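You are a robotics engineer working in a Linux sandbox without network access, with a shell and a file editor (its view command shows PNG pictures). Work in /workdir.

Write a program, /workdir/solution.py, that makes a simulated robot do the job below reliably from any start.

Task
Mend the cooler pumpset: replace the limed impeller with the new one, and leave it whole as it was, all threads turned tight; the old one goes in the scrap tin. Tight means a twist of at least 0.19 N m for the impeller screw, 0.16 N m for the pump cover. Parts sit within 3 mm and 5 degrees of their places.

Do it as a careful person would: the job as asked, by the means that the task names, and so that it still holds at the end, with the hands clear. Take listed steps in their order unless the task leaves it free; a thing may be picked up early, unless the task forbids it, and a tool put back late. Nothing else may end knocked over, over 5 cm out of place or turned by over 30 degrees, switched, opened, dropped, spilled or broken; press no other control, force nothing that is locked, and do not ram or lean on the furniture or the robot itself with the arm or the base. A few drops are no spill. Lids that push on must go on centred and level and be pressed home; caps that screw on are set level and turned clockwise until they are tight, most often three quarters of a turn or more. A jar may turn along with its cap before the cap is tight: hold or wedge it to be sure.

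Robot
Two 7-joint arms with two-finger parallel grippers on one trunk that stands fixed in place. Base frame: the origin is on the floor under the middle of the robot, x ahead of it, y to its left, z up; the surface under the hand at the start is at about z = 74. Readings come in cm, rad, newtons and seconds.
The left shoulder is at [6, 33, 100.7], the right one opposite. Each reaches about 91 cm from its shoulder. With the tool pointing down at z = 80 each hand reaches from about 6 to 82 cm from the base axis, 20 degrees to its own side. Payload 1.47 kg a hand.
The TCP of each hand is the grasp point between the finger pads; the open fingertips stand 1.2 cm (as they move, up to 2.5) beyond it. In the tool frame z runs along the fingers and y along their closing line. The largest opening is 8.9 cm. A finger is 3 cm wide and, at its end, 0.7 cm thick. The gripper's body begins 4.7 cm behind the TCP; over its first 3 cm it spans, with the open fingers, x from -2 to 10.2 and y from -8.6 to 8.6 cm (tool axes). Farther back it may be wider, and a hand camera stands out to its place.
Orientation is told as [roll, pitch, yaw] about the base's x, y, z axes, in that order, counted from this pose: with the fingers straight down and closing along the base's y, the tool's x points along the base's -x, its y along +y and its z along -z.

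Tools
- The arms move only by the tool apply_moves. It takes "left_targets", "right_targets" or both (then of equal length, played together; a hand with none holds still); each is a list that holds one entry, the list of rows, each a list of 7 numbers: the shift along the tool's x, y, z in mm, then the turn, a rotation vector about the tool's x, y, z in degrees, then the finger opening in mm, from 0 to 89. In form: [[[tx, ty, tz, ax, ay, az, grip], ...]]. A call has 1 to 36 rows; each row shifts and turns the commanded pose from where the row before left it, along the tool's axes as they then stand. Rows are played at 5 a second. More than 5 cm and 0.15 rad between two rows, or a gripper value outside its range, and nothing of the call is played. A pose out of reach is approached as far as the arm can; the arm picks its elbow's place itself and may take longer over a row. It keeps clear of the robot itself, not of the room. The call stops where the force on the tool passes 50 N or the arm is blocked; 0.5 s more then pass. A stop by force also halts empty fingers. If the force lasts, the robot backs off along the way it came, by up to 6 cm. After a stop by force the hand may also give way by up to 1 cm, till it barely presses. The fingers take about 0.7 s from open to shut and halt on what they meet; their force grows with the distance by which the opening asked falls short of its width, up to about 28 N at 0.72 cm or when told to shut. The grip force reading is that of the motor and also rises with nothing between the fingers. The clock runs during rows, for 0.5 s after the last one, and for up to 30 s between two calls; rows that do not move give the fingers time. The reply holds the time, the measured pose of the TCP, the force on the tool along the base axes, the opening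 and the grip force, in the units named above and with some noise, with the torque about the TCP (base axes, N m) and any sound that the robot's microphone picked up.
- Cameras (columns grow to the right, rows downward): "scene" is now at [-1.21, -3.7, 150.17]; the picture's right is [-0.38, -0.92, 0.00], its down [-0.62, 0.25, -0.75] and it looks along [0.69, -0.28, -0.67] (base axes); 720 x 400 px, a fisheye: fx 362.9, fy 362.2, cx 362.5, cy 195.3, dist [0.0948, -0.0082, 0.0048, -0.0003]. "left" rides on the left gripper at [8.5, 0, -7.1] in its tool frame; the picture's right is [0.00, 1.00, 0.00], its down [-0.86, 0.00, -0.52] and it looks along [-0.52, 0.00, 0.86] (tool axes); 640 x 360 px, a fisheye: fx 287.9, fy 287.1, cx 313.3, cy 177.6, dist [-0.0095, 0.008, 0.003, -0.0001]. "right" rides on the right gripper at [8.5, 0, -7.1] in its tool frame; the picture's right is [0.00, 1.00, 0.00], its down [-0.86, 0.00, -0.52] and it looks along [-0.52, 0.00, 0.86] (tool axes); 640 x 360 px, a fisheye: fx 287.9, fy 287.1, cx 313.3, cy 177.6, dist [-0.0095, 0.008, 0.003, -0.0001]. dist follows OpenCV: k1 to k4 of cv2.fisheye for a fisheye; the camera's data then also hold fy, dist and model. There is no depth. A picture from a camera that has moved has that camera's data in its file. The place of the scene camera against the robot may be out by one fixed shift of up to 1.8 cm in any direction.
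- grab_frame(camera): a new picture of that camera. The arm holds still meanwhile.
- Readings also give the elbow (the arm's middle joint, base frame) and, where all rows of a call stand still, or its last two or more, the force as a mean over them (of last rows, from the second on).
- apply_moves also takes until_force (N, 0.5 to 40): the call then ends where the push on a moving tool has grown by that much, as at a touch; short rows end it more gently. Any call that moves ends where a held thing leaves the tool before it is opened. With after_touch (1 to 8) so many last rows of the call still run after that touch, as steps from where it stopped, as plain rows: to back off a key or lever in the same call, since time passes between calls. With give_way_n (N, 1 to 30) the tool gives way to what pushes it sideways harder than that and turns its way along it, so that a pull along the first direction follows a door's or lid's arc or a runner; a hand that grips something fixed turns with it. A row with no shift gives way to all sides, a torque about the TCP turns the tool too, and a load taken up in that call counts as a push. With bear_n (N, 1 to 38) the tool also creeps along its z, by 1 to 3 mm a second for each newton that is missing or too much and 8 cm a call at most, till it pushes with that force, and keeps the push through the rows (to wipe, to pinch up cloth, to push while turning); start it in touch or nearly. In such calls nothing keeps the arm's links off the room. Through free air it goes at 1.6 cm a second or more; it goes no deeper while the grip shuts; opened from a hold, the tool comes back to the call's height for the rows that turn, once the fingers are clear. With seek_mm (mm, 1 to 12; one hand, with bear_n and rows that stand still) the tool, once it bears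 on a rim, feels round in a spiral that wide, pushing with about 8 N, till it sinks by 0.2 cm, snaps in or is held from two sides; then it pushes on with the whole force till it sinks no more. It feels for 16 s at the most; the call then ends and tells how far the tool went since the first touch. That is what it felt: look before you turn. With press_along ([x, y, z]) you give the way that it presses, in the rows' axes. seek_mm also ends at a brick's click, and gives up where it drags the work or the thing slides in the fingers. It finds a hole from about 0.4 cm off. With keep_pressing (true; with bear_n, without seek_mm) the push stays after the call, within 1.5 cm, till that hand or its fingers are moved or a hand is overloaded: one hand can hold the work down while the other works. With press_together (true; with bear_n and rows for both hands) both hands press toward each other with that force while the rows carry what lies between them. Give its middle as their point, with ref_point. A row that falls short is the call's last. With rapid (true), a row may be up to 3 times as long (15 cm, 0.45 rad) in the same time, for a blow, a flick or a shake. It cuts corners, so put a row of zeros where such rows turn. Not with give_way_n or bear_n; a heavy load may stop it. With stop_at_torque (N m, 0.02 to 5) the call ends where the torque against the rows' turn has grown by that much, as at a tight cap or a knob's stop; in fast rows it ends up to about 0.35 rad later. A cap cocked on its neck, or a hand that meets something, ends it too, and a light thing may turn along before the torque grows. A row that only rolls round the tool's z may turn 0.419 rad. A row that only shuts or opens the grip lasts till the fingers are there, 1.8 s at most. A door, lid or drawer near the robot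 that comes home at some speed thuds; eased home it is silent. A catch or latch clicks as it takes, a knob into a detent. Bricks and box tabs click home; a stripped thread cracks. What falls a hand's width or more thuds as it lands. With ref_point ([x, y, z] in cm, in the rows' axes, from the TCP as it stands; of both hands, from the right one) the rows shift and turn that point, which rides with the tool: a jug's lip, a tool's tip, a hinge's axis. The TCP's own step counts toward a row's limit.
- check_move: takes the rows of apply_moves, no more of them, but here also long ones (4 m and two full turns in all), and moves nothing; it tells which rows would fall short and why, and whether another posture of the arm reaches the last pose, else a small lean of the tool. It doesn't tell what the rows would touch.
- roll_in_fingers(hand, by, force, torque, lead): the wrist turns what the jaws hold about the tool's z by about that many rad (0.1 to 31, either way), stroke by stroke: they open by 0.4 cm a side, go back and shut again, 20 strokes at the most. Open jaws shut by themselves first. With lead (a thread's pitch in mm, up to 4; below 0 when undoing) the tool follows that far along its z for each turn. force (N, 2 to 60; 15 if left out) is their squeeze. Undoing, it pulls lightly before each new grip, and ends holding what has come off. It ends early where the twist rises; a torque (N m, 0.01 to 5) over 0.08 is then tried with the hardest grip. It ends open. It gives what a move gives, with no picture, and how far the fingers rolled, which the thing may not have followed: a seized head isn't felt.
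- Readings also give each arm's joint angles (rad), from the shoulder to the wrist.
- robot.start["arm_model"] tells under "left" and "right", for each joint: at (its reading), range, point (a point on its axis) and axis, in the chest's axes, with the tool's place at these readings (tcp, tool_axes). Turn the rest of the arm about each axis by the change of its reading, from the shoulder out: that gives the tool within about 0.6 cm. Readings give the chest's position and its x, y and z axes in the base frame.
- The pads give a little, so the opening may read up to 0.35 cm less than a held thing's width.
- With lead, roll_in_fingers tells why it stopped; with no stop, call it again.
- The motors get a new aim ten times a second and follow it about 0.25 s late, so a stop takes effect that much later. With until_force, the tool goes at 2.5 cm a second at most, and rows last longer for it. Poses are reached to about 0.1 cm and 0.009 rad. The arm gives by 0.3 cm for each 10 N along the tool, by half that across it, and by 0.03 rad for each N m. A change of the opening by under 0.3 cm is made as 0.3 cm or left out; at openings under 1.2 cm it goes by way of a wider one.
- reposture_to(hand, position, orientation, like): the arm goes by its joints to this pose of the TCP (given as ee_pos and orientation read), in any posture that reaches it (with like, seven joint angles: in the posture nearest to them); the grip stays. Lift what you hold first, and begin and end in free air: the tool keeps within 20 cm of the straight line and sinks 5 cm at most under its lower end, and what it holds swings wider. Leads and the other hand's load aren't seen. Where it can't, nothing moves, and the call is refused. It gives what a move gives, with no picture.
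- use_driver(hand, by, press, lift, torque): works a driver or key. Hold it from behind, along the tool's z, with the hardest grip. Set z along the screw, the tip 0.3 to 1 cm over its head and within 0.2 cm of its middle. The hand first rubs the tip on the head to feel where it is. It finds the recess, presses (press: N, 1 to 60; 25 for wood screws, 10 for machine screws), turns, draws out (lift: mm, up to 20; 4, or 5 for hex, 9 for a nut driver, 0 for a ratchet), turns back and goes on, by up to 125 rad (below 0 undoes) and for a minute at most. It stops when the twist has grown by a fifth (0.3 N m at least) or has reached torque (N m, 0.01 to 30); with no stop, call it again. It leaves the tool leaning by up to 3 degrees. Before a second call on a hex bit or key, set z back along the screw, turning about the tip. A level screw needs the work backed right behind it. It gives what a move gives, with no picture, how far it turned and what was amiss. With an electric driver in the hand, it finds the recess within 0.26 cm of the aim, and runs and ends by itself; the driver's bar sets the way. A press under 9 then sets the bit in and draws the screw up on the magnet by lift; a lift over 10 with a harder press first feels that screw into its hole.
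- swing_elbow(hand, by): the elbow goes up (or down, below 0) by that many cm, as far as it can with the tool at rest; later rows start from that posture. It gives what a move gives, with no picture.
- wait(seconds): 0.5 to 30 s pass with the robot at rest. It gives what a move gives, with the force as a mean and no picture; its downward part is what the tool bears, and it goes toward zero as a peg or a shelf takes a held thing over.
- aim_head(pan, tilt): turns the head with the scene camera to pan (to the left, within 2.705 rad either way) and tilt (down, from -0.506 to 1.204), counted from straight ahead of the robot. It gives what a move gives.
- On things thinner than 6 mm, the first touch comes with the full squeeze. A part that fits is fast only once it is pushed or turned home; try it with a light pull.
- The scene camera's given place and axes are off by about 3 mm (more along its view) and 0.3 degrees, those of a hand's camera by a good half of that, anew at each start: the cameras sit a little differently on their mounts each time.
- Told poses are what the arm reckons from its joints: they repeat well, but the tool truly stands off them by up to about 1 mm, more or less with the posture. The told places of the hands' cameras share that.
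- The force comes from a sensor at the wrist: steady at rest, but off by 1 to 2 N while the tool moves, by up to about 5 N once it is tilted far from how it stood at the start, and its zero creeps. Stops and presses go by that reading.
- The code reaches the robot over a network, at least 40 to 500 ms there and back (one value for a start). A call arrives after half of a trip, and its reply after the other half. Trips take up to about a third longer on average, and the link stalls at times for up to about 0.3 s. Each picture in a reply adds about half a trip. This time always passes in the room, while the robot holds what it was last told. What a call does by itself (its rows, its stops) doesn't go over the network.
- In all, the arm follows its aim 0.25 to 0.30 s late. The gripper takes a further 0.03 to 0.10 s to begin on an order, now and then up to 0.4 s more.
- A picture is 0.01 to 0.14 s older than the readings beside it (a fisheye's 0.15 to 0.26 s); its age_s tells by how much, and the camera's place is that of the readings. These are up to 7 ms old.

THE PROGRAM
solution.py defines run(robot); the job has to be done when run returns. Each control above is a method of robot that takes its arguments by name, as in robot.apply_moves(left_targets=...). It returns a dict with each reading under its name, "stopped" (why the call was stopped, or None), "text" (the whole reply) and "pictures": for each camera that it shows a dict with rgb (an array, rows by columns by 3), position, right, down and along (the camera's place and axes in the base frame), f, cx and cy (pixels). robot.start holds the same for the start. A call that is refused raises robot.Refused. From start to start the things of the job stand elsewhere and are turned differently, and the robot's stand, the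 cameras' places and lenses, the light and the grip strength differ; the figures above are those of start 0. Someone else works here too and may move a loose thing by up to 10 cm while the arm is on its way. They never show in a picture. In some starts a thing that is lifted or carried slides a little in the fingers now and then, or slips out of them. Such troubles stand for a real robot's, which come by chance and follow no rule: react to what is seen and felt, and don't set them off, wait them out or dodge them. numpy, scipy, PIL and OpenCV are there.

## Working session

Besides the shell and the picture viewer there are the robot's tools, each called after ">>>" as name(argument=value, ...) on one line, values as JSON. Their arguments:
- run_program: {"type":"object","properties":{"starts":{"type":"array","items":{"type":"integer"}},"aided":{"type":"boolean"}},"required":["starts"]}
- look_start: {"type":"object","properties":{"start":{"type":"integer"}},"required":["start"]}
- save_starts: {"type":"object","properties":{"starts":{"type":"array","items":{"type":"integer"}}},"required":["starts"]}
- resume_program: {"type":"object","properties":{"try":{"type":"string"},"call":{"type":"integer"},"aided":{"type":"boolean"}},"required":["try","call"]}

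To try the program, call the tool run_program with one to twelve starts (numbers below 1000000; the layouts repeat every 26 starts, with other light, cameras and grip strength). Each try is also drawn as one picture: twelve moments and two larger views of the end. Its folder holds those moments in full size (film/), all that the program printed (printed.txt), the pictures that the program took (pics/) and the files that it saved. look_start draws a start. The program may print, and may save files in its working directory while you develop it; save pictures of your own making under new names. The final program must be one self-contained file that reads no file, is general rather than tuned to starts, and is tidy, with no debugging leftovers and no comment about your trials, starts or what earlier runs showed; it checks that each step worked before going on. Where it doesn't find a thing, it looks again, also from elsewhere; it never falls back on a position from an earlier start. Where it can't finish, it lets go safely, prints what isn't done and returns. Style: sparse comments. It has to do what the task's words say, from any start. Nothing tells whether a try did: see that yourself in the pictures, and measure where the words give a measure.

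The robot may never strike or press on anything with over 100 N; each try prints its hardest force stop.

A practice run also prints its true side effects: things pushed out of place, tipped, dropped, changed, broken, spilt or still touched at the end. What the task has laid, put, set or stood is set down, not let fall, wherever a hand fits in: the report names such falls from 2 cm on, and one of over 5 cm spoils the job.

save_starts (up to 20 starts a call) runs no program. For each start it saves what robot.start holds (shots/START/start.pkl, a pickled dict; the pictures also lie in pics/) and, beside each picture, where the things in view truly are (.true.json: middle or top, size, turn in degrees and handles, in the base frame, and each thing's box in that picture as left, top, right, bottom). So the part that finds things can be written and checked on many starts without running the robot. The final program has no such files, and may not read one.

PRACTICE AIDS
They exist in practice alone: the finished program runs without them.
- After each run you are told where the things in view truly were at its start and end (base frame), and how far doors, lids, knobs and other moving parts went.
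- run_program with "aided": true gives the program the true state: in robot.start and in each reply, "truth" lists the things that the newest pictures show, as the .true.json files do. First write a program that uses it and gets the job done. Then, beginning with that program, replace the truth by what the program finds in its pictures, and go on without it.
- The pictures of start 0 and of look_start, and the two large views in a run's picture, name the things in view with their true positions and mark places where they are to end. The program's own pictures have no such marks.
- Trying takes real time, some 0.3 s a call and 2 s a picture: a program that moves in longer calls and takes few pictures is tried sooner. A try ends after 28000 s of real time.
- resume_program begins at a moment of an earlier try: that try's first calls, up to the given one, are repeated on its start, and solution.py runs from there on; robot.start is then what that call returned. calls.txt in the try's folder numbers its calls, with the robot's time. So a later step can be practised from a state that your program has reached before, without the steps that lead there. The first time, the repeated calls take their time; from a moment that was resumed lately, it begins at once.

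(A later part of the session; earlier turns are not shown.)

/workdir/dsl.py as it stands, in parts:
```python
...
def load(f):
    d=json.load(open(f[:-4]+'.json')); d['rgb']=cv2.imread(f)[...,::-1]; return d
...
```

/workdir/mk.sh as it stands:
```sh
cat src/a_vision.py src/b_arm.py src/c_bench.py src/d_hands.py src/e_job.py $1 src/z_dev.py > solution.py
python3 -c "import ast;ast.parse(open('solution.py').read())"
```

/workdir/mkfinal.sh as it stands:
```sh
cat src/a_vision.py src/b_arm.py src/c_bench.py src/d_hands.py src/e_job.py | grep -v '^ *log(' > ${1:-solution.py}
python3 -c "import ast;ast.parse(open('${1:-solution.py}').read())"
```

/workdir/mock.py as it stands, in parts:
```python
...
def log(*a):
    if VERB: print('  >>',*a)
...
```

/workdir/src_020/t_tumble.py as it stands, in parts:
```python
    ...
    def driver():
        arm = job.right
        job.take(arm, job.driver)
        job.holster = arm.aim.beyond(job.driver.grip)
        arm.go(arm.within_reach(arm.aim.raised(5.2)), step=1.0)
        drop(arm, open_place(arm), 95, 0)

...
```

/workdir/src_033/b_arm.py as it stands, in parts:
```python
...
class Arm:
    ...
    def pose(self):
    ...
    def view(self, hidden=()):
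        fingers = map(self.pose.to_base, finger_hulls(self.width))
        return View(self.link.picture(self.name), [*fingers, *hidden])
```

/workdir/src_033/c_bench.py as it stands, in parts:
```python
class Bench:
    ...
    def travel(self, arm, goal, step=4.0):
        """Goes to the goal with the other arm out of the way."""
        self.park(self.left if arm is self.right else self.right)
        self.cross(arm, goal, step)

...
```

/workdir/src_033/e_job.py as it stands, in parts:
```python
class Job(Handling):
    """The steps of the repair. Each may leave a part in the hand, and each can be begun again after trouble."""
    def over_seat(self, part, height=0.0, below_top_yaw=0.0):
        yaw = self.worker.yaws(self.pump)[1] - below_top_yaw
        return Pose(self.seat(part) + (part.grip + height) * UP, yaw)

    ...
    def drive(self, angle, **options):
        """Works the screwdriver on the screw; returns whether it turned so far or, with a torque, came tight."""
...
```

```bash
cd /workdir && grep ">> \(across\|put\|hole\|sink\|TROUBLE\|check\)" runs/035_start365/log.txt | cut -c1-200; grep -c "passed its limit" runs/035_start365/log.txt; sh mkfinal.sh && grep -c "log(" solution.py; awk 'length>120' solution.py | wc -l; wc -l solution.py; python3 -m pyflakes solution.py 2>&1 | head; timeout 500 python3 mock.py 2>&1 | tail -5; sed -n 1,40p solution.py
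```

```text
   >> check screwdriver [40.79 -5.84 75.57] [45.67 -2.08 74.71] [-0.78 -0.61  0.12] 0.81
   >> across screwdriver 82.99 5.85 Pose(p=array([40.04, -6.49, 76.78]), yaw=np.float64(38.09107272289446), tilt=array([ 6.17, -7.87, -0.  ])) 72.99 0.0
   >> put screwdriver [45.  0. 74.] -0.21
   >> check screwdriver [51.4   2.75 75.57] [44.81  0.48 74.71] [0.94 0.32 0.12] 0.7
   >> across screwdriver 82.99 0.88 Pose(p=array([51.71,  2.87, 76.86]), yaw=np.float64(-160.89987534058866), tilt=array([-4.91, 14.17, -0.  ])) 67.99 0.0
   >> hole screwdriver [0. 0. 0.] 4.17
   >> hole screwdriver [0.35 0.   0.  ] 4.17
   >> hole screwdriver [0.18 0.3  0.  ] 4.18
   >> hole screwdriver [-0.17  0.3   0.  ] 4.76
   >> hole screwdriver [-0.35  0.    0.  ] 4.77
   >> hole screwdriver [-0.18 -0.3   0.  ] 4.78
   >> hole screwdriver [ 0.18 -0.3   0.  ] 4.76
   >> hole screwdriver [0. 0. 0.] 4.19
   >> sink 4.19
   >> sink 4.18
   >> sink 0.51
   >> check screwdriver [ 68.92 -37.    81.  ] [ 68.94 -36.96  74.  ] [0. 0. 1.] 0.67
0
2
0
1590 solution.py
python3.13: No module named pyflakes
23 [ 71 -21] [(58, -28), (50, -10), (52, 4), (40, 4)] t 614 calls 203 pics 19 stretch 64.36 j7 2.62 
The pumpset is mended, and the limed impeller is in the scrap tin.
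24 [ 38 -13] [(58, -18), (50, -8), (50, 4)] t 592 calls 196 pics 18 stretch 64.39 j7 2.62 
The pumpset is mended, and the limed impeller is in the scrap tin.
25 [50 -6] [(58, -28), (58, -42), (52, 4)] t 590 calls 196 pics 18 stretch 64.21 j7 2.62 
"""Replace the impeller of the cooler pumpset. Lengths are in cm, angles in degrees."""
from contextlib import suppress
from dataclasses import dataclass, field, replace
from itertools import product

import cv2
import numpy as np
from scipy.spatial.transform import Rotation

TABLE = 74.0
UP = np.array([0.0, 0.0, 1.0])
BENCH = ((28.0, 84.0), (-58.0, 58.0))


class Trouble(Exception):
    pass


def unit(v):
    return v / (np.linalg.norm(v, axis=-1, keepdims=True) + 1e-9)


def apart(a, b):
    return float(np.hypot(a[0] - b[0], a[1] - b[1]))


def heading(angle):
    return np.array([np.cos(np.radians(angle)), np.sin(np.radians(angle)), 0.0])


def circle(count):
    return np.array([heading(angle) for angle in np.linspace(0, 360, count, endpoint=False)])


def spokes(axis, count):
    across = unit(np.cross(axis, [0.6, 0.7, 0.01]))
    return circle(count) @ np.array([across, np.cross(axis, across), axis])


def ramp(v, zero, one):
```

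```bash
cd /workdir && awk 'length>120{print FILENAME": "FNR": "length": "$0}' solution.py; sed -n 40,256p src/a_vision.py
```

```text
def ramp(v, zero, one):
    return np.clip((v - zero) / (one - zero), 0, 1)


def beyond_corner(a, b):
    return np.where((a > 0) & (b > 0), np.hypot(a, b), np.maximum(a, b))


def smooth(image, pixels):
    return cv2.GaussianBlur(image, (0, 0), pixels)


class View:
    """A fisheye picture with its colours taken relative to the grey bench."""

    def __init__(self, picture, hidden=()):
        self.cam = picture
        self.eye = np.array(picture['position'], float)
        self.axes = np.array([picture['right'], picture['down'], picture['along']], float)
        rgb = smooth(np.asarray(picture['rgb'], np.float32), 0.8)
        rows, cols = rgb.shape[:2]
        v, u = np.mgrid[:rows, :cols]
        self.seen = np.float32(np.hypot(u - picture['cx'], v - picture['cy']) < 1.07 * picture['f'])
        self.seen = self.without(hidden)
        bench = grid(BENCH, 2.0, TABLE)
        tones = self.sample(rgb, bench)[self.sample(self.seen, bench) > 0.9]
        if len(tones) < 20:
            tones = rgb[self.seen > 0]
        level = tones.sum(1)
        self.rgb = rgb / np.median(tones[level >= 0.5 * np.percentile(level, 75)], 0)
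        self.tone, self.masks, self.compared = np.log(self.rgb.mean(2) + 0.05), {}, False

    def project(self, points):
        x, y, z = np.moveaxis((points - self.eye) @ self.axes.T, -1, 0)
        r = np.hypot(x, y) + 1e-9
        t = np.arctan2(r, z)
        d = t * np.polyval([*self.cam['dist'][::-1], 1.0], np.minimum(t * t, 2.5)) / r
        return np.stack([self.cam['cx'] + self.cam['f'] * d * x, self.cam['cy'] + self.cam['fy'] * d * y], -1)

    def sample(self, image, points):
        uv = np.float32(self.project(points)).reshape(-1, 2)
        padded = np.resize(uv, (len(uv) // 512 + 1, 512, 2))
        values = cv2.remap(image, padded, None, cv2.INTER_LINEAR).reshape(-1, *image.shape[2:])
        return values[:len(uv)].reshape(*points.shape[:-1], *image.shape[2:])

    def without(self, hulls):
        seen = self.seen.copy()
        for points in hulls:
            cv2.fillConvexPoly(seen, cv2.convexHull(np.int32(self.project(points))), 0)
        return seen

    def subtract(self, earlier, hulls):
        """Keeps only what has changed since an earlier view from the same place, outside the hulls."""
        ground = grid(around(self.eye, 40), 4.0, TABLE)
        ground = ground[self.sample(self.seen, ground) > 0.9]
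        warp = cv2.findHomography(earlier.project(ground), self.project(ground))[0]
        old, new = np.log(cv2.warpPerspective(earlier.rgb, warp, self.seen.shape[::-1]) + 0.05), np.log(self.rgb + 0.05)
        low, high, kept = cv2.erode(old, None), cv2.dilate(old, None), self.without(hulls)
        change = (new - np.clip(new, low, high)) * ramp(smooth(kept, 7), 0.7, 1.0)[..., None]
        self.tone = np.mean(change / (1 + 15 * smooth(high - low, 2.5)), 2)
        changed = ramp(smooth(abs(change).max(2), 1.5), 0.02, 0.06)
        self.masks = {'grey': self.seen, 'beige': self.mask('beige') * changed}
        self.compared = True
        return self

    def blur(self, points):
        return np.linalg.norm(self.eye - points.mean(0)) / self.cam['f']

    def mask(self, colour):
        if colour not in self.masks:
            r, g, b = np.moveaxis(self.rgb + 0.02, -1, 0)
            rg, gb, rb = (r - g) / (r + g), (g - b) / (g + b), (r - b) / (r + b)
            level = (r + g + b) / 3
            terms = {
                'blue': [(rb, -0.12, -0.28), (gb, -0.04, -0.12)],
                'orange': [(rg, 0.17, 0.25), (gb, 0.17, 0.3)],
                'red': [(rg, 0.18, 0.3), (gb, 0.24, 0.14)],
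                'yellow': [(gb, 0.2, 0.3), (rg, 0.13, 0.09), (rg, -0.08, -0.02), (g, 0.4, 0.6)],
                'black': [(level, 0.58, 0.42), (abs(rb), 0.25, 0.15), (abs(rg), 0.2, 0.1)],
                'beige': [(rb, 0.035, 0.075), (rb, 0.32, 0.24), (rg, 0.14, 0.09)],
                'grey': [(abs(rb), 0.09, 0.05), (abs(rg), 0.07, 0.04), (level, 0.3, 0.45), (level, 2.0, 1.7)],
            }[colour]
            self.masks[colour] = np.float32(np.min([ramp(*term) for term in terms], 0))
        return self.masks[colour]

    def match(self, colour, rings, feet, slack, axes=UP):
        """How well a turned body with these (radius, height) rings fills its outline in this colour."""
        radii, heights = np.array(rings, float).T
        feet, axes = feet[:, None], np.broadcast_to(axes, feet.shape)[:, None]
        middle = feet + heights.mean() * axes
        sight = unit(middle - self.eye)
        across = unit(np.cross(sight, axes + 1e-4))
        angle = (np.arange(20)[:, None] + 0.5) * np.pi / 10
        normal = np.cos(angle) * across + np.sin(angle) * np.cross(across, sight)
        along = np.sum(normal * axes, -1, keepdims=True)
        radial = normal - along * axes
        ring = np.argmax(heights * along + radii * np.linalg.norm(radial, axis=-1, keepdims=True), -1)[..., None]
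        edge = feet + heights[ring] * axes + radii[ring] * unit(radial)
        points = np.stack([edge - slack * normal, 0.55 * edge + 0.45 * middle, edge + slack * normal])
        seen = self.sample(self.seen, points).min(0)
        inner, core, outer = self.sample(self.mask(colour), points)
        return np.sum(seen * (0.6 * inner + 0.4 * core - outer), 1) / np.maximum(seen.sum(1), 13)


def grid(area, step, z):
    x, y = np.meshgrid(*(np.arange(low, high + step / 2, step) for low, high in area))
    return np.stack([x.ravel(), y.ravel(), np.full(x.size, z)], -1)


def around(point, radius):
    return [(c - radius, c + radius) for c in point[:2]]


def within(points, centre, radius):
    return np.linalg.norm((points - centre)[:, :2], axis=1) < radius


def cube(area, step, low, high):
    return np.vstack([grid(area, step, z) for z in np.arange(low, high, step)])


@dataclass(eq=False)
class Part:
    """A turned body. Its heights count from its foot, that of its seat on the pump from the bench."""
    name: str
    outline: list  # convex, as rings of radius and height
    look: tuple  # a colour and the rings that it fills
    middle: float = 0.0  # where it is gripped when it lies on its side
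    width: float = 0.0  # between the fingers, when it is gripped from above
    grip: float = 0.0  # height of the TCP then
    seat: float = 0.0
    entry: float = 0.0  # how far it slides onto the pump
    rest: float = 0.0  # how much of that is thread
    thread: float = 0.0
    least: float = 0.45  # the score from which it counts as found
    state: str = 'laid'  # or 'fitted', 'held', 'riding', 'lost'
    at: np.ndarray = None
    turned: float = 0.0  # by the hands, about the vertical

    def __post_init__(self):
        self.radius, self.height = map(float, np.max(self.outline, 0))
        widening, rise = np.diff(self.outline, axis=0).T
        self.rests = np.append([0, 180], np.degrees(np.arctan2(rise, widening)))

    def sink(self, upright):
        """How far the part reaches below its foot, by the upward component of its axis."""
        radii, heights = np.array(self.outline).T
        upright = np.clip(upright, -1, 1)[..., None]
        return np.max(radii * np.sqrt(1 - upright ** 2) - heights * upright, -1)

    def hull(self, foot, axis=UP):
        return np.vstack([foot + height * axis + radius * spokes(axis, 12) for radius, height in self.outline])

    def lose(self, near, why):
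        self.state, self.at = 'lost', near
        return Trouble(why)

    def fit(self, views, area, z):
        """The best place for the upright part in the area, and its score."""
        step = 0.25 * self.radius
        for slack in (1.1 * step, 0.6 * step, 0.4 * step):
            feet = grid(area, step, z)
            slack = max(slack, *(view.blur(feet) for view in views))
            scores = np.sort([view.match(*self.look, feet, slack) for view in views], 0)[-2:].mean(0)
            best = feet[np.argmax(scores)]
            area, step = around(best, step), step / 4
        return best, float(scores.max())

    def likeness(self, view, feet, slack, axes):
        return view.match(*self.look, feet, slack, axes)

    def locate(self, views, points, count):
        """Foot, axis and score of the part in any attitude about one of the points, as the best views show it."""
        colour, rings = self.look
        hits = np.sort([view.sample(view.mask(colour) * view.seen, points) for view in views], 0)[-min(count, 2)]
        if hits.max(initial=0) < 0.25:
            return None, None, 0.0
        random = np.random.default_rng(0)
        tilts, bearings = np.radians(random.choice(self.rests, 8000)), random.uniform(0, 2 * np.pi, 8000)
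        axes = np.column_stack([np.sin(tilts) * np.cos(bearings), np.sin(tilts) * np.sin(bearings), np.cos(tilts)])
        middles = random.choice(points[hits >= hits.max() / 2], 8000) + (self.middle - np.mean(rings, 0)[1]) * axes
        blur = max(view.blur(middles) for view in views)
        for spread in (0.4, 0.3, 0.2, 0.14, 0.1, 0.07, 0.05, 0.03, 0.02, 0.0):
            tilts = np.degrees(np.arccos(axes[:, 2]))
            rests = self.rests[abs(tilts[:, None] - self.rests).argmin(1)]
            aloft = middles[:, 2] - self.middle * axes[:, 2] - self.sink(axes[:, 2]) - TABLE
            resting = (aloft < 0.9) & (abs(tilts - rests) < 8)
            tilts = np.radians(np.where(resting, rests, tilts))[:, None]
            axes = np.sin(tilts) * unit(axes * [1, 1, 0]) + np.cos(tilts) * UP
            middles[:, 2] += np.maximum(-0.4 - aloft, 0)
            slack = max((0.06 + 0.5 * spread) * self.radius, blur)
            each = [self.likeness(view, middles - self.middle * axes, slack, axes) for view in views]
            scores = np.sort(each, 0)[-count:].mean(0) * np.where(resting, 1.0, 0.85)
            best = np.repeat(np.argsort(-scores)[:int(20 + 200 * spread)], 30)
            scatter = random.normal(size=(2, len(best), 3)) * spread * (np.arange(len(best)) % 30 > 0)[:, None]
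            middles, axes = middles[best] + 0.5 * self.radius * scatter[0], unit(axes[best] + 0.6 * scatter[1])
        foot, axis = middles[0] - self.middle * axes[0], axes[0]
        if aloft[best[0]] < 0.9:
            foot[2] = TABLE + self.sink(axis[2])
        return foot, axis, float(scores.max())


class Driver(Part):
    """Its ends are told apart by the yellow and black bands of its handle and by its black tip."""
    HANDLE = [(1.35, 4.25), (1.68, 6.8), (1.7, 8.4), (1.2, 9.2)]
    # Radius, height, the angle between the surface's normal and the axis, and a weight: yellow above zero.
    BANDS = np.array([(0.0, 0.6, 90, -1), (0.9, 4.25, 180, 1), (1.35, 4.6, 90, 1), (1.35, 5.4, 100, -1),
                      (1.65, 6.7, 90, -0.5), (1.68, 7.9, 90, -1), (1.55, 8.7, 65, 1), (0.9, 9.3, 0, 1)])

    def likeness(self, view, feet, slack, axes):
        yellow, black = view.mask('yellow'), view.mask('black')
        view.masks.setdefault('handle', np.minimum(yellow + black, 1))
        radii, heights, angles, weights = self.BANDS.T[..., None, None, None]
        to_eye = unit(view.eye - feet - self.middle * axes)
        across = unit(np.cross(to_eye, axes + 1e-4))
        ring = np.array([x * np.cross(axes, across) + y * across for x, y, _ in circle(10)])
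        points = feet + heights * axes + radii * ring
```

```bash
cd /workdir && grep -n "log(" solution.py | cut -c1-100; cp solution.py final_036.py; cp -r src src_036; grep -n "truth\|open(\|_state" solution.py
```

```text
70:        self.tone, self.masks, self.compared = np.log(self.rgb.mean(2) + 0.05), {}, False
96:        old, new = np.log(cv2.warpPerspective(earlier.rgb, warp, self.seen.shape[::-1]) + 0.05), 
```

>>> run_program(starts=[426,427,428,429,430,431,432,433,434,435,436,437])

```text
start 426: the program ran to its end; ended at 947 s after 317 calls; force stops 0; side effects: none; picture: runs/036_start426/film.png
truly, at the start (base frame, cm): new impeller middle [53.4, -7.5, 75.4], turned -167.0 degrees; pump cover middle [65.0, 5.0, 90.6], turned -90.0 degrees; pump strainer middle [65.0, 5.0, 91.3], turned -90.0 degrees; kpump scrap top [59.4, 36.2, 74.4], turned -113.0 degrees
truly, at the end (base frame, cm): pump cover middle [65.0, 5.0, 90.6], turned 94.0 degrees; pump strainer middle [65.0, 5.0, 91.3], turned -91.0 degrees; limed impeller middle [60.2, 37.6, 75.8], turned 164.0 degrees; kpump scrap top [59.4, 36.2, 74.4], turned -113.0 degrees; scrap tin middle [59.4, 36.2, 75.6], turned -113.0 degrees; stubby screwdriver middle [69.4, -22.0, 79.5], turned 0.0 degrees
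Trouble: the screw has not run in.
The pumpset is mended, and the limed impeller is in the scrap tin.

start 427: the program ran to its end; ended at 680 s after 264 calls; force stops 0; side effects: none; picture: runs/036_start427/film.png
truly, at the start (base frame, cm): new impeller middle [49.2, -18.9, 75.4], turned 52.0 degrees; pump cover middle [65.0, -10.0, 90.6], turned -90.0 degrees; pump strainer middle [65.0, -10.0, 91.3], turned -90.0 degrees; kpump scrap top [63.5, 23.9, 74.4], turned -51.0 degrees
truly, at the end (base frame, cm): pump strainer middle [65.0, -10.0, 91.3], turned -88.0 degrees; limed impeller middle [64.0, 22.8, 75.8], turned -102.0 degrees; kpump scrap top [63.5, 23.9, 74.4], turned -51.0 degrees; stubby screwdriver middle [68.7, -37.0, 79.5], turned 179.0 degrees; scrap tin middle [63.5, 23.9, 75.6], turned -51.0 degrees
The pumpset is mended, and the limed impeller is in the scrap tin.

start 428: the program ran to its end; ended at 748 s after 291 calls; force stops 0; side effects: none; picture: runs/036_start428/film.png
truly, at the start (base frame, cm): new impeller middle [70.2, -17.4, 75.4], turned -94.0 degrees; pump cover middle [65.0, -5.0, 90.6], turned -90.0 degrees; pump strainer middle [65.0, -5.0, 91.3], turned -90.0 degrees; kpump scrap top [64.8, 19.2, 74.4], turned -70.0 degrees
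truly, at the end (base frame, cm): pump strainer middle [65.0, -5.0, 91.3], turned -91.0 degrees; limed impeller middle [64.8, 20.9, 75.8], turned -105.0 degrees; kpump scrap top [64.8, 19.2, 74.4], turned -70.0 degrees; stubby screwdriver middle [69.4, -32.0, 79.5], turned -2.0 degrees
Trouble: the fingers missed the new impeller.
The pumpset is mended, and the limed impeller is in the scrap tin.

start 429: the program ran to its end; ended at 742 s after 275 calls; force stops 0; side effects: none; picture: runs/036_start429/film.png
truly, at the start (base frame, cm): new impeller middle [77.3, -19.0, 75.4], turned -41.0 degrees; pump cover middle [65.0, -10.0, 90.6], turned -90.0 degrees; pump strainer middle [65.0, -10.0, 91.3], turned -90.0 degrees; kpump scrap top [71.9, 15.9, 74.4], turned -69.0 degrees
truly, at the end (base frame, cm): pump strainer middle [65.0, -10.0, 91.3], turned -90.0 degrees; limed impeller middle [72.2, 14.1, 75.8], turned -131.0 degrees; kpump scrap top [71.9, 15.9, 74.4], turned -69.0 degrees; stubby screwdriver middle [68.7, -36.9, 79.5], turned 180.0 degrees
The pumpset is mended, and the limed impeller is in the scrap tin.

start 430: the program ran to its end; ended at 782 s after 266 calls; force stops 0; side effects: none; picture: runs/036_start430/film.png
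truly, at the start (base frame, cm): new impeller middle [56.0, -22.0, 75.4], turned 47.0 degrees; pump cover middle [65.0, -5.0, 90.6], turned -90.0 degrees; pump strainer middle [65.0, -5.0, 91.3], turned -90.0 degrees; kpump scrap top [57.9, 17.2, 74.4], turned -126.0 degrees
truly, at the end (base frame, cm): pump cover middle [65.0, -5.0, 90.6], turned -131.0 degrees; pump strainer middle [65.0, -5.0, 91.3], turned -90.0 degrees; limed impeller middle [58.2, 18.7, 75.8], turned -117.0 degrees; kpump scrap top [57.9, 17.2, 74.4], turned -126.0 degrees; stubby screwdriver middle [68.6, -31.9, 79.5], turned 179.0 degrees
The pumpset is mended, and the limed impeller is in the scrap tin.

start 431: the program ran to its end; ended at 1087 s after 377 calls; force stops 0; side effects: none; picture: runs/036_start431/film.png
truly, at the start (base frame, cm): new impeller middle [56.2, -28.8, 75.4], turned 135.0 degrees; pump cover middle [65.0, -10.0, 90.6], turned -90.0 degrees; pump strainer middle [65.0, -10.0, 91.3], turned -90.0 degrees; kpump scrap top [60.3, 8.7, 74.4], turned -100.0 degrees
truly, at the end (base frame, cm): pump cover middle [65.0, -10.0, 90.6], turned -143.0 degrees; pump strainer middle [65.0, -10.0, 91.3], turned -89.0 degrees; limed impeller middle [60.0, 7.5, 75.8], turned -110.0 degrees; kpump scrap top [60.3, 8.7, 74.4], turned -100.0 degrees; stubby screwdriver middle [69.4, -37.0, 79.5], turned -3.0 degrees
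Trouble: the screw is no longer in the limed impeller.
Trouble: the left arm did not get where it should.
The pumpset is mended, and the limed impeller is in the scrap tin.

start 432: the program ran to its end; ended at 800 s after 290 calls; force stops 0; side effects: none; picture: runs/036_start432/film.png
truly, at the start (base frame, cm): new impeller middle [47.0, -6.5, 75.4], turned 101.0 degrees; pump cover middle [65.0, 5.0, 90.6], turned -90.0 degrees; pump strainer middle [65.0, 5.0, 91.3], turned -90.0 degrees; kpump scrap top [63.0, 30.2, 74.4], turned -121.0 degrees
truly, at the end (base frame, cm): pump strainer middle [65.0, 5.0, 91.3], turned -91.0 degrees; limed impeller middle [62.7, 31.6, 75.8], turned 156.0 degrees; kpump scrap top [63.0, 30.2, 74.4], turned -121.0 degrees; scrap tin middle [63.0, 30.2, 75.6], turned -121.0 degrees; stubby screwdriver middle [68.7, -22.0, 79.5], turned -178.0 degrees
Trouble: the limed impeller slipped out of the fingers.
The pumpset is mended, and the limed impeller is in the scrap tin.

start 433: the program ran to its end; ended at 764 s after 265 calls; force stops 0; side effects: none; picture: runs/036_start433/film.png
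truly, at the start (base frame, cm): new impeller middle [57.2, -18.2, 75.4], turned -148.0 degrees; pump cover middle [70.0, -15.0, 90.6], turned -90.0 degrees; pump strainer middle [70.0, -15.0, 91.3], turned -90.0 degrees; kpump scrap top [73.9, 15.6, 74.4], turned -99.0 degrees
truly, at the end (base frame, cm): pump strainer middle [70.0, -15.0, 91.3], turned -89.0 degrees; limed impeller middle [74.5, 17.3, 75.8], turned -126.0 degrees; kpump scrap top [73.9, 15.6, 74.4], turned -99.0 degrees; stubby screwdriver middle [73.6, -41.9, 79.5], turned 177.0 degrees
The pumpset is mended, and the limed impeller is in the scrap tin.

start 434: the program ran to its end; ended at 783 s after 285 calls; force stops 0; side effects: none; picture: runs/036_start434/film.png
truly, at the start (base frame, cm): new impeller middle [51.5, -24.4, 75.4], turned 28.0 degrees; pump cover middle [65.0, 0.0, 90.6], turned -90.0 degrees; pump strainer middle [65.0, 0.0, 91.3], turned -90.0 degrees; kpump scrap top [66.3, 19.1, 74.4], turned -95.0 degrees
truly, at the end (base frame, cm): pump strainer middle [65.0, 0.0, 91.3], turned -91.0 degrees; limed impeller middle [66.1, 20.4, 75.8], turned -118.0 degrees; kpump scrap top [66.3, 19.1, 74.4], turned -95.0 degrees; stubby screwdriver middle [68.7, -27.1, 79.5], turned -174.0 degrees
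Trouble: the fingers missed the limed impeller.
The pumpset is mended, and the limed impeller is in the scrap tin.

start 435: the program ran to its end; ended at 716 s after 271 calls; force stops 0; side effects: none; picture: runs/036_start435/film.png
truly, at the start (base frame, cm): new impeller middle [54.2, -11.1, 75.4], turned -137.0 degrees; pump cover middle [65.0, -10.0, 90.6], turned -90.0 degrees; pump strainer middle [65.0, -10.0, 91.3], turned -90.0 degrees; kpump scrap top [77.7, 14.9, 74.4], turned -91.0 degrees
truly, at the end (base frame, cm): pump strainer middle [65.0, -10.0, 91.3], turned -90.0 degrees; limed impeller middle [78.0, 16.1, 75.8], turned -118.0 degrees; kpump scrap top [77.7, 14.9, 74.4], turned -91.0 degrees; stubby screwdriver middle [68.6, -37.0, 79.5], turned 178.0 degrees
The pumpset is mended, and the limed impeller is in the scrap tin.

start 436: the program ran to its end; ended at 725 s after 266 calls; force stops 0; side effects: none; picture: runs/036_start436/film.png
truly, at the start (base frame, cm): new impeller middle [50.4, -6.8, 75.4], turned 108.0 degrees; pump cover middle [65.0, 0.0, 90.6], turned -90.0 degrees; pump strainer middle [65.0, 0.0, 91.3], turned -90.0 degrees; kpump scrap top [68.8, 22.3, 74.4], turned -85.0 degrees
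truly, at the end (base frame, cm): pump strainer middle [65.0, 0.0, 91.3], turned -91.0 degrees; limed impeller middle [68.6, 21.0, 75.8], turned -140.0 degrees; kpump scrap top [68.8, 22.3, 74.4], turned -85.0 degrees; stubby screwdriver middle [69.4, -27.0, 79.5], turned -2.0 degrees; scrap tin middle [68.8, 22.3, 75.6], turned -85.0 degrees
The pumpset is mended, and the limed impeller is in the scrap tin.

start 437: the program ran to its end; ended at 734 s after 267 calls; force stops 0; side effects: none; picture: runs/036_start437/film.png
truly, at the start (base frame, cm): new impeller middle [70.3, -23.3, 75.4], turned -123.0 degrees; pump cover middle [65.0, -10.0, 90.6], turned -90.0 degrees; pump strainer middle [65.0, -10.0, 91.3], turned -90.0 degrees; kpump scrap top [63.6, 25.3, 74.4], turned -67.0 degrees
truly, at the end (base frame, cm): pump cover middle [65.0, -10.0, 90.6], turned 91.0 degrees; pump strainer middle [65.0, -10.0, 91.3], turned -90.0 degrees; limed impeller middle [63.7, 24.5, 75.8], turned -132.0 degrees; kpump scrap top [63.6, 25.3, 74.4], turned -67.0 degrees; stubby screwdriver middle [69.4, -37.0, 79.5], turned -3.0 degrees; scrap tin middle [63.6, 25.3, 75.6], turned -67.0 degrees
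The pumpset is mended, and the limed impeller is in the scrap tin.
```

```bash
cd /workdir; cmp solution.py final_036.py && echo same; ls runs/036_start431 runs/036_start431/film; ls runs/036_start431/pics | wc -l; sed -n 1,5p runs/036_start431/calls.txt; grep -n "use_driver\|grab_frame" runs/036_start431/calls.txt | awk '{print $1,$2,$4}' | tr '\n' ';'; echo; cat mont.py; for s in $(seq 426 437); do echo "$s drives: $(grep -c use_driver runs/036_start$s/calls.txt)"; done
```

```text
same
runs/036_start431:
calls.txt
film
film.png
pics
printed.txt
solution.py

runs/036_start431/film:
00_0s.png
01_36s.png
02_74s.png
03_113s.png
04_193s.png
05_272s.png
06_338s.png
07_469s.png
08_650s.png
09_809s.png
10_966s.png
11_1087s.png
108
1 2.6 s reposture_to
2 4.9 s reposture_to
3 6.2 s aim_head
4 6.4 s grab_frame
5 6.8 s grab_frame
4:4 6.4 grab_frame;5:5 6.8 grab_frame;6:6 7.2 grab_frame;11:11 30.6 grab_frame;49:49 132.1 grab_frame;65:65 193.5 use_driver;73:73 220.1 grab_frame;75:75 223.2 grab_frame;78:78 234.5 grab_frame;80:80 238.7 grab_frame;127:127 374.8 grab_frame;139:139 405.2 grab_frame;146:146 419.3 grab_frame;148:148 422.7 grab_frame;150:150 425.6 grab_frame;152:152 431.6 grab_frame;154:154 434.8 grab_frame;157:157 445.3 grab_frame;159:159 449.5 grab_frame;162:162 464.7 grab_frame;164:164 468.8 grab_frame;166:166 473.2 grab_frame;175:175 502.4 grab_frame;177:177 506.5 grab_frame;179:179 510.7 grab_frame;181:181 517.2 grab_frame;183:183 522.2 grab_frame;185:185 527.0 grab_frame;191:191 551.0 grab_frame;193:193 554.0 grab_frame;195:195 556.9 grab_frame;198:198 569.8 grab_frame;200:200 574.2 grab_frame;202:202 578.6 grab_frame;204:204 584.6 grab_frame;206:206 589.5 grab_frame;208:208 594.2 grab_frame;217:217 625.9 grab_frame;219:219 630.0 grab_frame;221:221 634.2 grab_frame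;223:223 640.9 grab_frame;225:225 645.4 grab_frame;227:227 650.4 grab_frame;241:241 701.3 grab_frame;285:285 826.8 grab_frame;299:299 849.1 grab_frame;315:315 898.4 use_driver;323:323 925.7 grab_frame;347:347 1011.2 grab_frame;363:363 1055.7 grab_frame;368:368 1063.7 grab_frame;375:375 1081.4 grab_frame;376:376 1081.7 grab_frame;
import sys,cv2,numpy as np
# usage: mont.py out scale cols rot(0/1) files[:x0,y0,x1,y1]...
out,sc,cols,rot=sys.argv[1],float(sys.argv[2]),int(sys.argv[3]),int(sys.argv[4])
ims=[]
for a in sys.argv[5:]:
    f,_,c=a.partition(':')
    im=cv2.imread(f)
    if c:
        x0,y0,x1,y1=map(int,c.split(',')); im=im[y0:y1,x0:x1]
    if rot: im=im[::-1,::-1]
    im=cv2.resize(im,None,fx=sc,fy=sc,interpolation=cv2.INTER_CUBIC)
    cv2.putText(im,f.split('/')[-1][:-4],(4,14),0,0.5,(0,255,255),1)
    ims.append(im)
h=max(i.shape[0] for i in ims); w=max(i.shape[1] for i in ims)
rows=-(-len(ims)//cols)
W=np.zeros((rows*h,cols*w,3),np.uint8)
for k,i in enumerate(ims): W[k//cols*h:k//cols*h+i.shape[0],k%cols*w:k%cols*w+i.shape[1]]=i
cv2.imwrite(out,W)
426 drives: 5
427 drives: 2
428 drives: 2
429 drives: 2
430 drives: 2
431 drives: 2
432 drives: 2
433 drives: 2
434 drives: 2
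435 drives: 2
436 drives: 2
437 drives: 2
```

View /workdir/runs/036_start431/film.png

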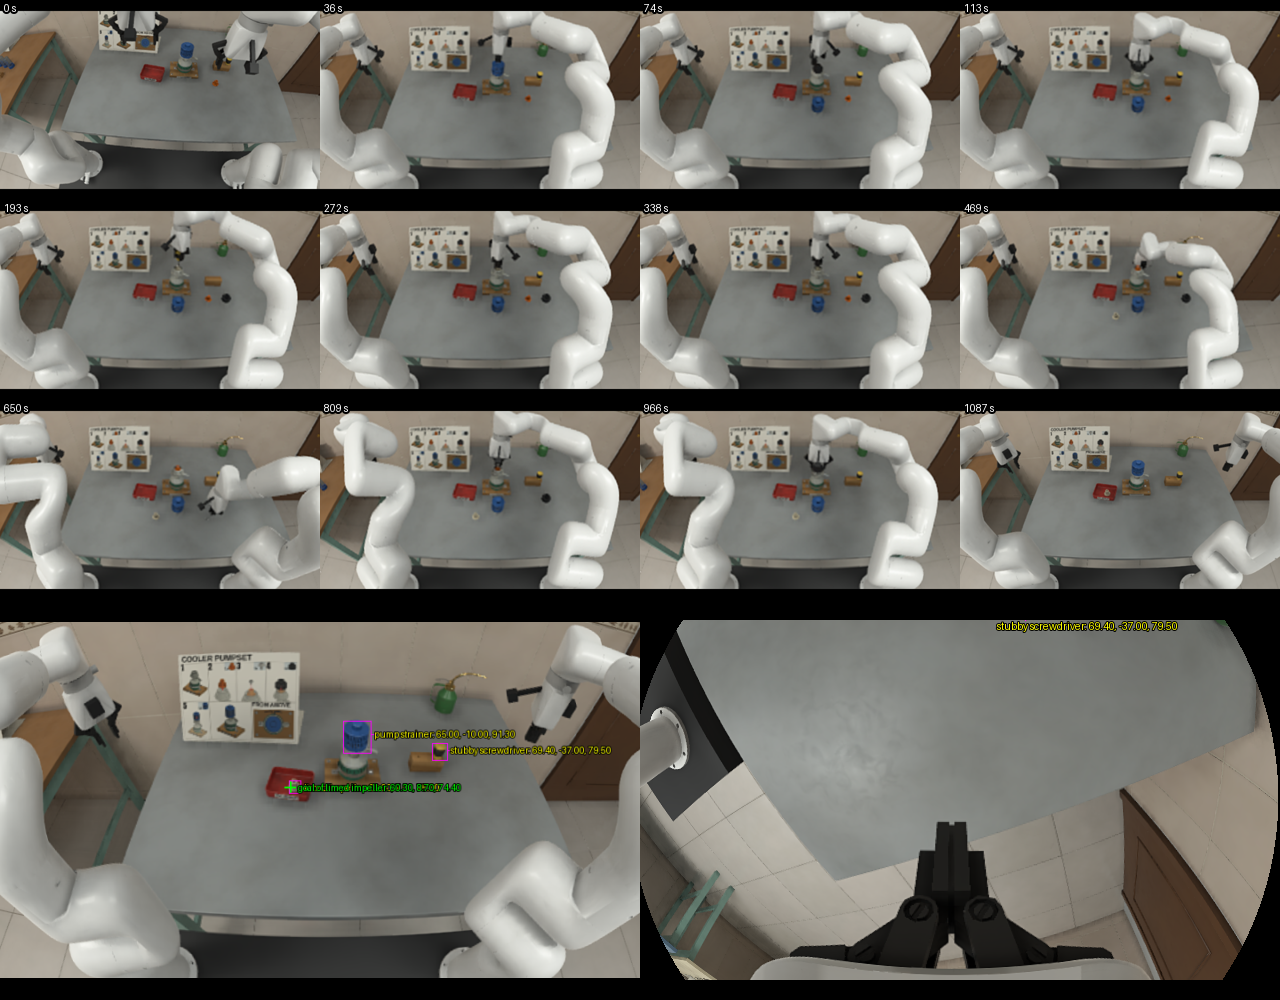

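```bash
cd /workdir && ls runs/036_start431/pics | grep png | tr '\n' ' '; echo; ls runs/036_start427/pics | grep png | tr '\n' ' '; echo;  grep -n "use_driver\|grab_frame" runs/036_start427/calls.txt | awk '{print $1,$2,$4}' | tr '\n' ';'; echo; grep -n "use_driver\|grab_frame" runs/036_start426/calls.txt | awk '{print $1,$2,$4}' | tr '\n' ';'; cat runs/036_start427/pics/$(ls runs/036_start427/pics | grep json | tail -1)
```

```text
000_left.png 000_right.png 000_scene.png 005_scene.png 006_left.png 007_right.png 015_right.png 068_right.png 098_right.png 100_right.png 104_left.png 106_left.png 161_right.png 175_right.png 183_right.png 185_right.png 187_right.png 189_right.png 191_right.png 195_left.png 197_left.png 200_right.png 203_right.png 205_right.png 215_right.png 217_right.png 219_right.png 221_right.png 224_right.png 226_right.png 233_left.png 235_left.png 237_left.png 240_right.png 242_right.png 244_right.png 247_right.png 249_right.png 251_right.png 261_right.png 263_right.png 265_right.png 267_right.png 269_right.png 272_right.png 287_right.png 334_right.png 348_right.png 374_right.png 399_right.png 416_left.png 421_left.png 429_left.png 430_left.png 
000_left.png 000_right.png 000_scene.png 005_scene.png 006_left.png 007_right.png 015_right.png 061_right.png 090_right.png 092_right.png 096_left.png 098_left.png 151_right.png 167_right.png 216_right.png 231_right.png 256_right.png 279_right.png 295_left.png 300_left.png 306_left.png 307_left.png 
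4:4 5.5 grab_frame;5:5 5.7 grab_frame;6:6 5.8 grab_frame;11:11 28.5 grab_frame;45:45 114.8 grab_frame;61:61 170.1 use_driver;68:68 192.4 grab_frame;70:70 195.1 grab_frame;73:73 205.3 grab_frame;75:75 209.0 grab_frame;121:121 324.8 grab_frame;135:135 355.1 grab_frame;179:179 469.5 grab_frame;193:193 490.6 grab_frame;209:209 537.7 use_driver;216:216 560.2 grab_frame;237:237 617.8 grab_frame;252:252 658.1 grab_frame;257:257 667.2 grab_frame;262:262 676.2 grab_frame;263:263 676.3 grab_frame;
4:4 6.0 grab_frame;5:5 6.4 grab_frame;6:6 6.8 grab_frame;11:11 29.9 grab_frame;46:46 127.8 grab_frame;62:62 189.9 use_driver;66:66 239.4 use_driver;70:70 268.2 use_driver;74:74 304.4 use_driver;82:82 334.7 grab_frame;84:84 338.8 grab_frame;87:87 349.6 grab_frame;89:89 353.8 grab_frame;135:135 476.1 grab_frame;147:147 506.5 grab_frame;231:231 723.3 grab_frame;245:245 746.5 grab_frame;261:261 796.4 use_driver;269:269 824.4 grab_frame;290:290 887.2 grab_frame;305:305 924.4 grab_frame;310:310 934.5 grab_frame;315:315 944.0 grab_frame;316:316 944.4 grab_frame;{"position": [66.37, 30.91, 94.41], "right": [0.9558, -0.2939, 0.0018], "down": [-0.2523, -0.8175, 0.5178], "along": [-0.1507, -0.4953, -0.8556], "f": 287.9, "cx": 313.3, "cy": 177.6, "fy": 287.1, "dist": [-0.0095, 0.008, 0.003, -0.0001], "model": "fisheye", "age_s": 0.188}
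```

```bash
cd /workdir && cat > chk.py <<'E'
import sys, json, glob, cv2, numpy as np
run=sys.argv[1]
pumps=dict((int(a.split(':')[0]),tuple(map(float,a.split(':')[1].split(',')))) for a in sys.argv[2:])
def proj(c,p):
    d=np.array(p)-c['position']; x,y,z=(d@np.array(c[k]) for k in('right','down','along'))
    r=np.hypot(x,y); t=np.arctan2(r,z); k=t*np.polyval([*c['dist'][::-1],1],t*t)/r
    return c['cx']+c['f']*k*x, c['cy']+c['fy']*k*y, np.linalg.norm(d)
tiles=[]
for s,(x,y) in pumps.items():
    d=f'runs/{run}_start{s}'
    calls=[l.split() for l in open(d+'/calls.txt')]
    last=max(int(c[0]) for c in calls if c[-1]=='use_driver')
    after=sum(c[-1]=='grab_frame' and int(c[0])>last for c in calls)
    pics=sorted(glob.glob(d+'/pics/*.png'))
    row=[]
    for f in pics[-after-2:][:3]:
        c=json.load(open(f[:-4]+'.json')); u,v,r=proj(c,(x,y,91.0))
        im=cv2.copyMakeBorder(cv2.imread(f),900,900,900,900,cv2.BORDER_CONSTANT)
        h=int(5*288/r); u=int(np.clip(u,-700,1300))+900; v=int(np.clip(v,-700,1000))+900
        t=cv2.resize(im[v-h:v+h,u-h:u+h],(130,130),interpolation=cv2.INTER_CUBIC)
        cv2.putText(t,f'{s} {f.split("/")[-1][:5]}',(2,12),0,0.42,(0,255,255),1); row.append(t)
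    tiles.append(np.hstack(row))
while len(tiles)%3: tiles.append(0*tiles[0])
cv2.imwrite('v/chk.png',np.vstack([np.hstack(tiles[i:i+3]) for i in range(0,len(tiles),3)]))
E
python3 chk.py 036 426:65,5 427:65,-10 428:65,-5 429:65,-10 430:65,-5 431:65,-10 432:65,5 433:70,-15 434:65,0 435:65,-10 436:65,0 437:65,-10
python3 mont.py v/ends.png 0.5 4 0 $(for s in $(seq 426 437); do echo runs/036_start$s/film.png:0,620,640,980; done)
python3 mont.py v/431.png 0.62 3 1 $(for n in 161_right 175_right 183_right 185_right 221_right 224_right 247_right 267_right 287_right; do echo runs/036_start431/pics/$n.png; done)
```

```text
(no output)
```

View /workdir/v/chk.png

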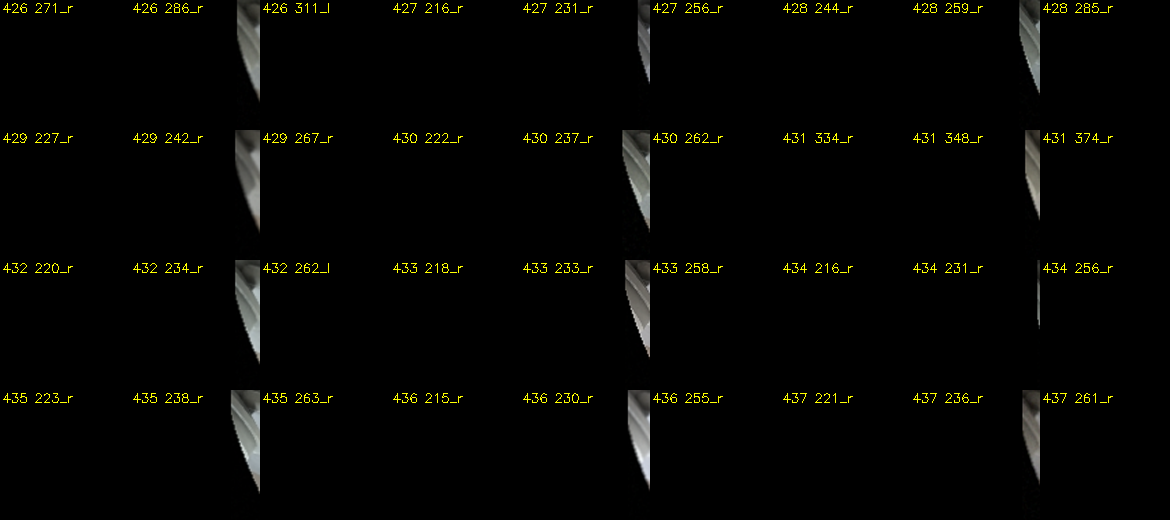

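View /workdir/v/ends.png

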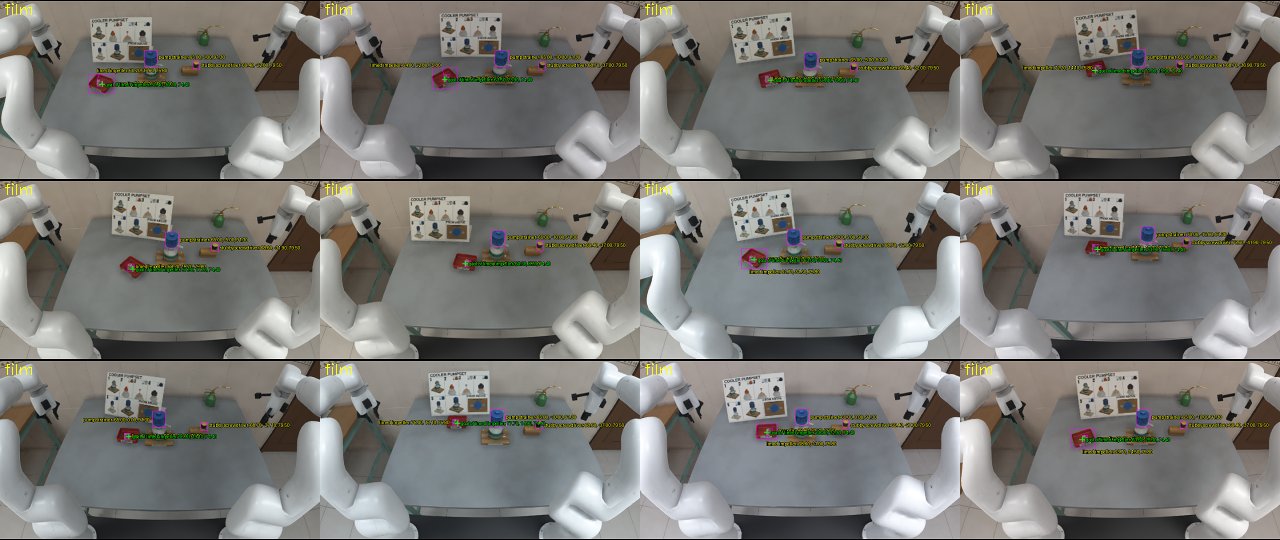

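View /workdir/v/431.png

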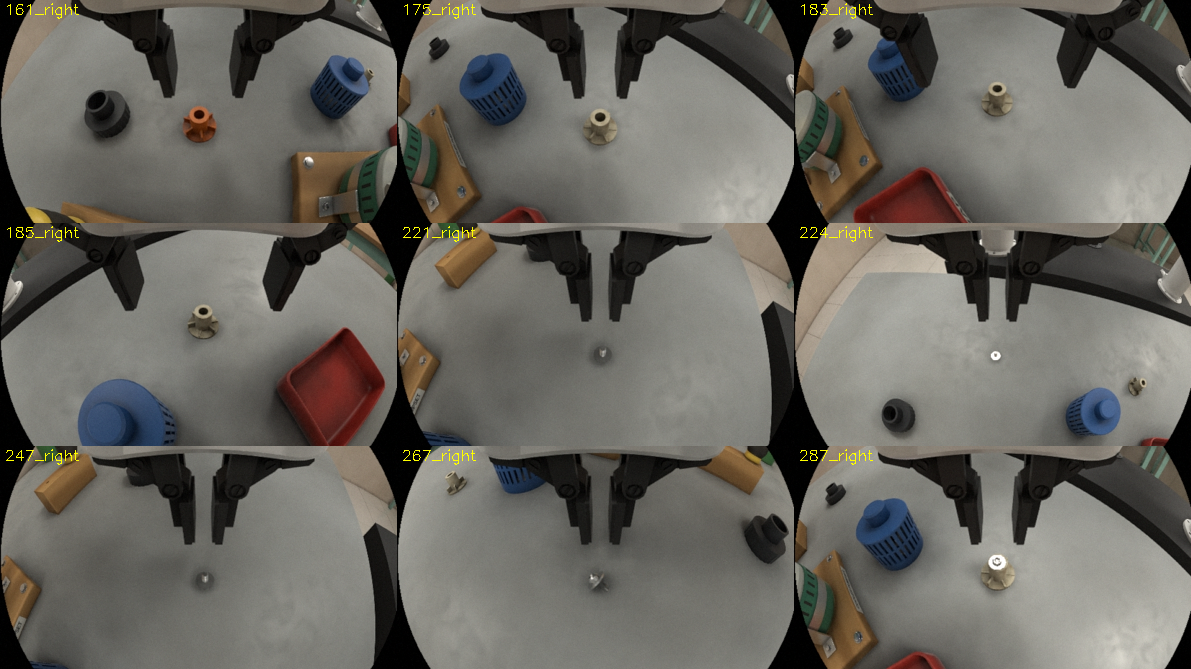

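```bash
cd /workdir && sed -n 315,323p runs/036_start431/calls.txt; sed -n 261,269p runs/036_start426/calls.txt; cat > src/t_res.py <<'E'


def run(robot):
    job = Job(robot)
    arm = job.right
    job.holster = np.append(arm.pose.p[:2], 74.76)
    job.pump = np.array([65.0, round((job.holster[1] + 27) / 5) * 5, 74.0])
    job.tin.at = np.array([60.0, 30.0, 74.0])
    job.left.parked, job.driver.at = True, job.holster
    job.strainer.state = job.cover.state = job.old.state = 'gone'
    job.new.state = 'fitted'
    job.worker, arm.opening = arm, 6.0
    job.travel(arm, job.over_seat(job.screw, 3.0, 90))
    arm.view()
    job.driver.state = 'laid'
    job.drive(720, torque=0.19)
E
sh mk.sh src/t_res.py
```

```text
315 898.4 s use_driver
316 902.8 s apply_moves
317 909.3 s apply_moves
318 911.0 s apply_moves
319 916.9 s apply_moves
320 918.9 s apply_moves
321 920.8 s apply_moves
322 925.5 s apply_moves
323 925.7 s grab_frame
261 796.4 s use_driver
262 800.9 s apply_moves
263 808.8 s apply_moves
264 811.2 s apply_moves
265 812.8 s apply_moves
266 815.3 s apply_moves
267 819.6 s apply_moves
268 824.2 s apply_moves
269 824.4 s grab_frame
```

>>> resume_program(try="036_start431", call=321, aided=true)

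```text
start 431: the program ran to its end; ended at 1004 s after 34 calls; force stops 0; side effects: kpump driver is still touched; picture: runs/037_start431/film.png
truly, at the start (base frame, cm): new impeller middle [56.2, -28.8, 75.4], turned 135.0 degrees; pump cover middle [65.0, -10.0, 90.6], turned -90.0 degrees; pump strainer middle [65.0, -10.0, 91.3], turned -90.0 degrees; kpump scrap top [60.3, 8.7, 74.4], turned -100.0 degrees
truly, at the end (base frame, cm): new impeller middle [65.0, -9.9, 90.3], turned -151.0 degrees; impeller screw middle [65.0, -10.0, 91.4], turned 176.0 degrees; pump cover middle [56.1, -40.1, 75.9], turned 17.0 degrees; pump strainer middle [50.1, -10.1, 77.8], turned -129.0 degrees; limed impeller middle [44.0, 2.1, 75.4], turned -112.0 degrees; kpump scrap top [60.3, 8.7, 74.4], turned -100.0 degrees; stubby screwdriver middle [65.3, -10.0, 96.7], turned -10.0 degrees; scrap tin middle [60.3, 8.7, 75.6], turned -100.0 degrees
```

>>> resume_program(try="036_start426", call=266, aided=true)

```text
start 426: the program ran to its end; ended at 895 s after 34 calls; force stops 0; side effects: kpump driver is still touched; picture: runs/038_start426/film.png
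truly, at the start (base frame, cm): new impeller middle [53.4, -7.5, 75.4], turned -167.0 degrees; pump cover middle [65.0, 5.0, 90.6], turned -90.0 degrees; pump strainer middle [65.0, 5.0, 91.3], turned -90.0 degrees; kpump scrap top [59.4, 36.2, 74.4], turned -113.0 degrees
truly, at the end (base frame, cm): new impeller middle [65.0, 5.0, 90.3], turned -91.0 degrees; impeller screw middle [65.0, 5.0, 91.4], turned -63.0 degrees; pump cover middle [54.0, 20.0, 75.9], turned 56.0 degrees; pump strainer middle [50.1, 7.9, 77.8], turned -139.0 degrees; limed impeller middle [41.9, -2.0, 75.4], turned 166.0 degrees; kpump scrap top [59.4, 36.2, 74.4], turned -113.0 degrees; stubby screwdriver middle [64.9, 4.8, 96.8], turned 29.0 degrees; scrap tin middle [59.4, 36.2, 75.6], turned -113.0 degrees; leaflet middle [89.0, 26.4, 87.3], turned -93.0 degrees
```

```bash
cd /workdir && cp final_036.py solution.py; for d in runs/037_start431 runs/038_start426; do grep "use_driver\|T impeller screw\|T new imp" $d/log.txt | sed 's/ J \([-0-9.]* \)\{7\}/ /; s/  */ /g' | cut -c1-240; ls $d/pics | grep png | tr '\n' ' '; echo; done; python3 mont.py v/seat.png 1 2 1 $(ls runs/037_start431/pics/*_right.png | tail -2 | head -1) $(ls runs/038_start426/pics/*_right.png | tail -2 | head -1)
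```

```text
 T new impeller [65.0, -9.9, 90.3] tilt 0 yaw -151.0 rel [0.18 0.02 6.87]
 T impeller screw [65.0, -10.0, 91.4] tilt 0 yaw -176.0 rel [0.08 0.04 5.77]
34 t1003.9 R use_driver {'by': 12.57, 'press': 10, 'lift': 4, 'torque': 0.19} [64.98, -9.96, 99.22] [ 0.3 -0.1 -97.3] F [0.0, -0.1, 1.3] Tz 0.0 w 3.11 the twist has grown turned: 0.0 stopped: the twist has grown
375_right.png 377_right.png 392_right.png 
 T new impeller [65.0, 5.0, 90.3] tilt 0 yaw -91.0 rel [-0.13 -0.16 7.04]
 T impeller screw [65.0, 5.0, 91.4] tilt 0 yaw -56.0 rel [-0.1 -0.11 5.94]
34 t895.3 R use_driver {'by': 12.57, 'press': 10, 'lift': 4, 'torque': 0.19} [64.29, 4.6, 99.12] [ 6.8 0.7 -64. ] F [0.4, 0.3, 1.3] Tz -0.02 w 3.12 the twist has grown turned: 0.0 stopped: the twist has grown
311_right.png 313_right.png 328_right.png 
```

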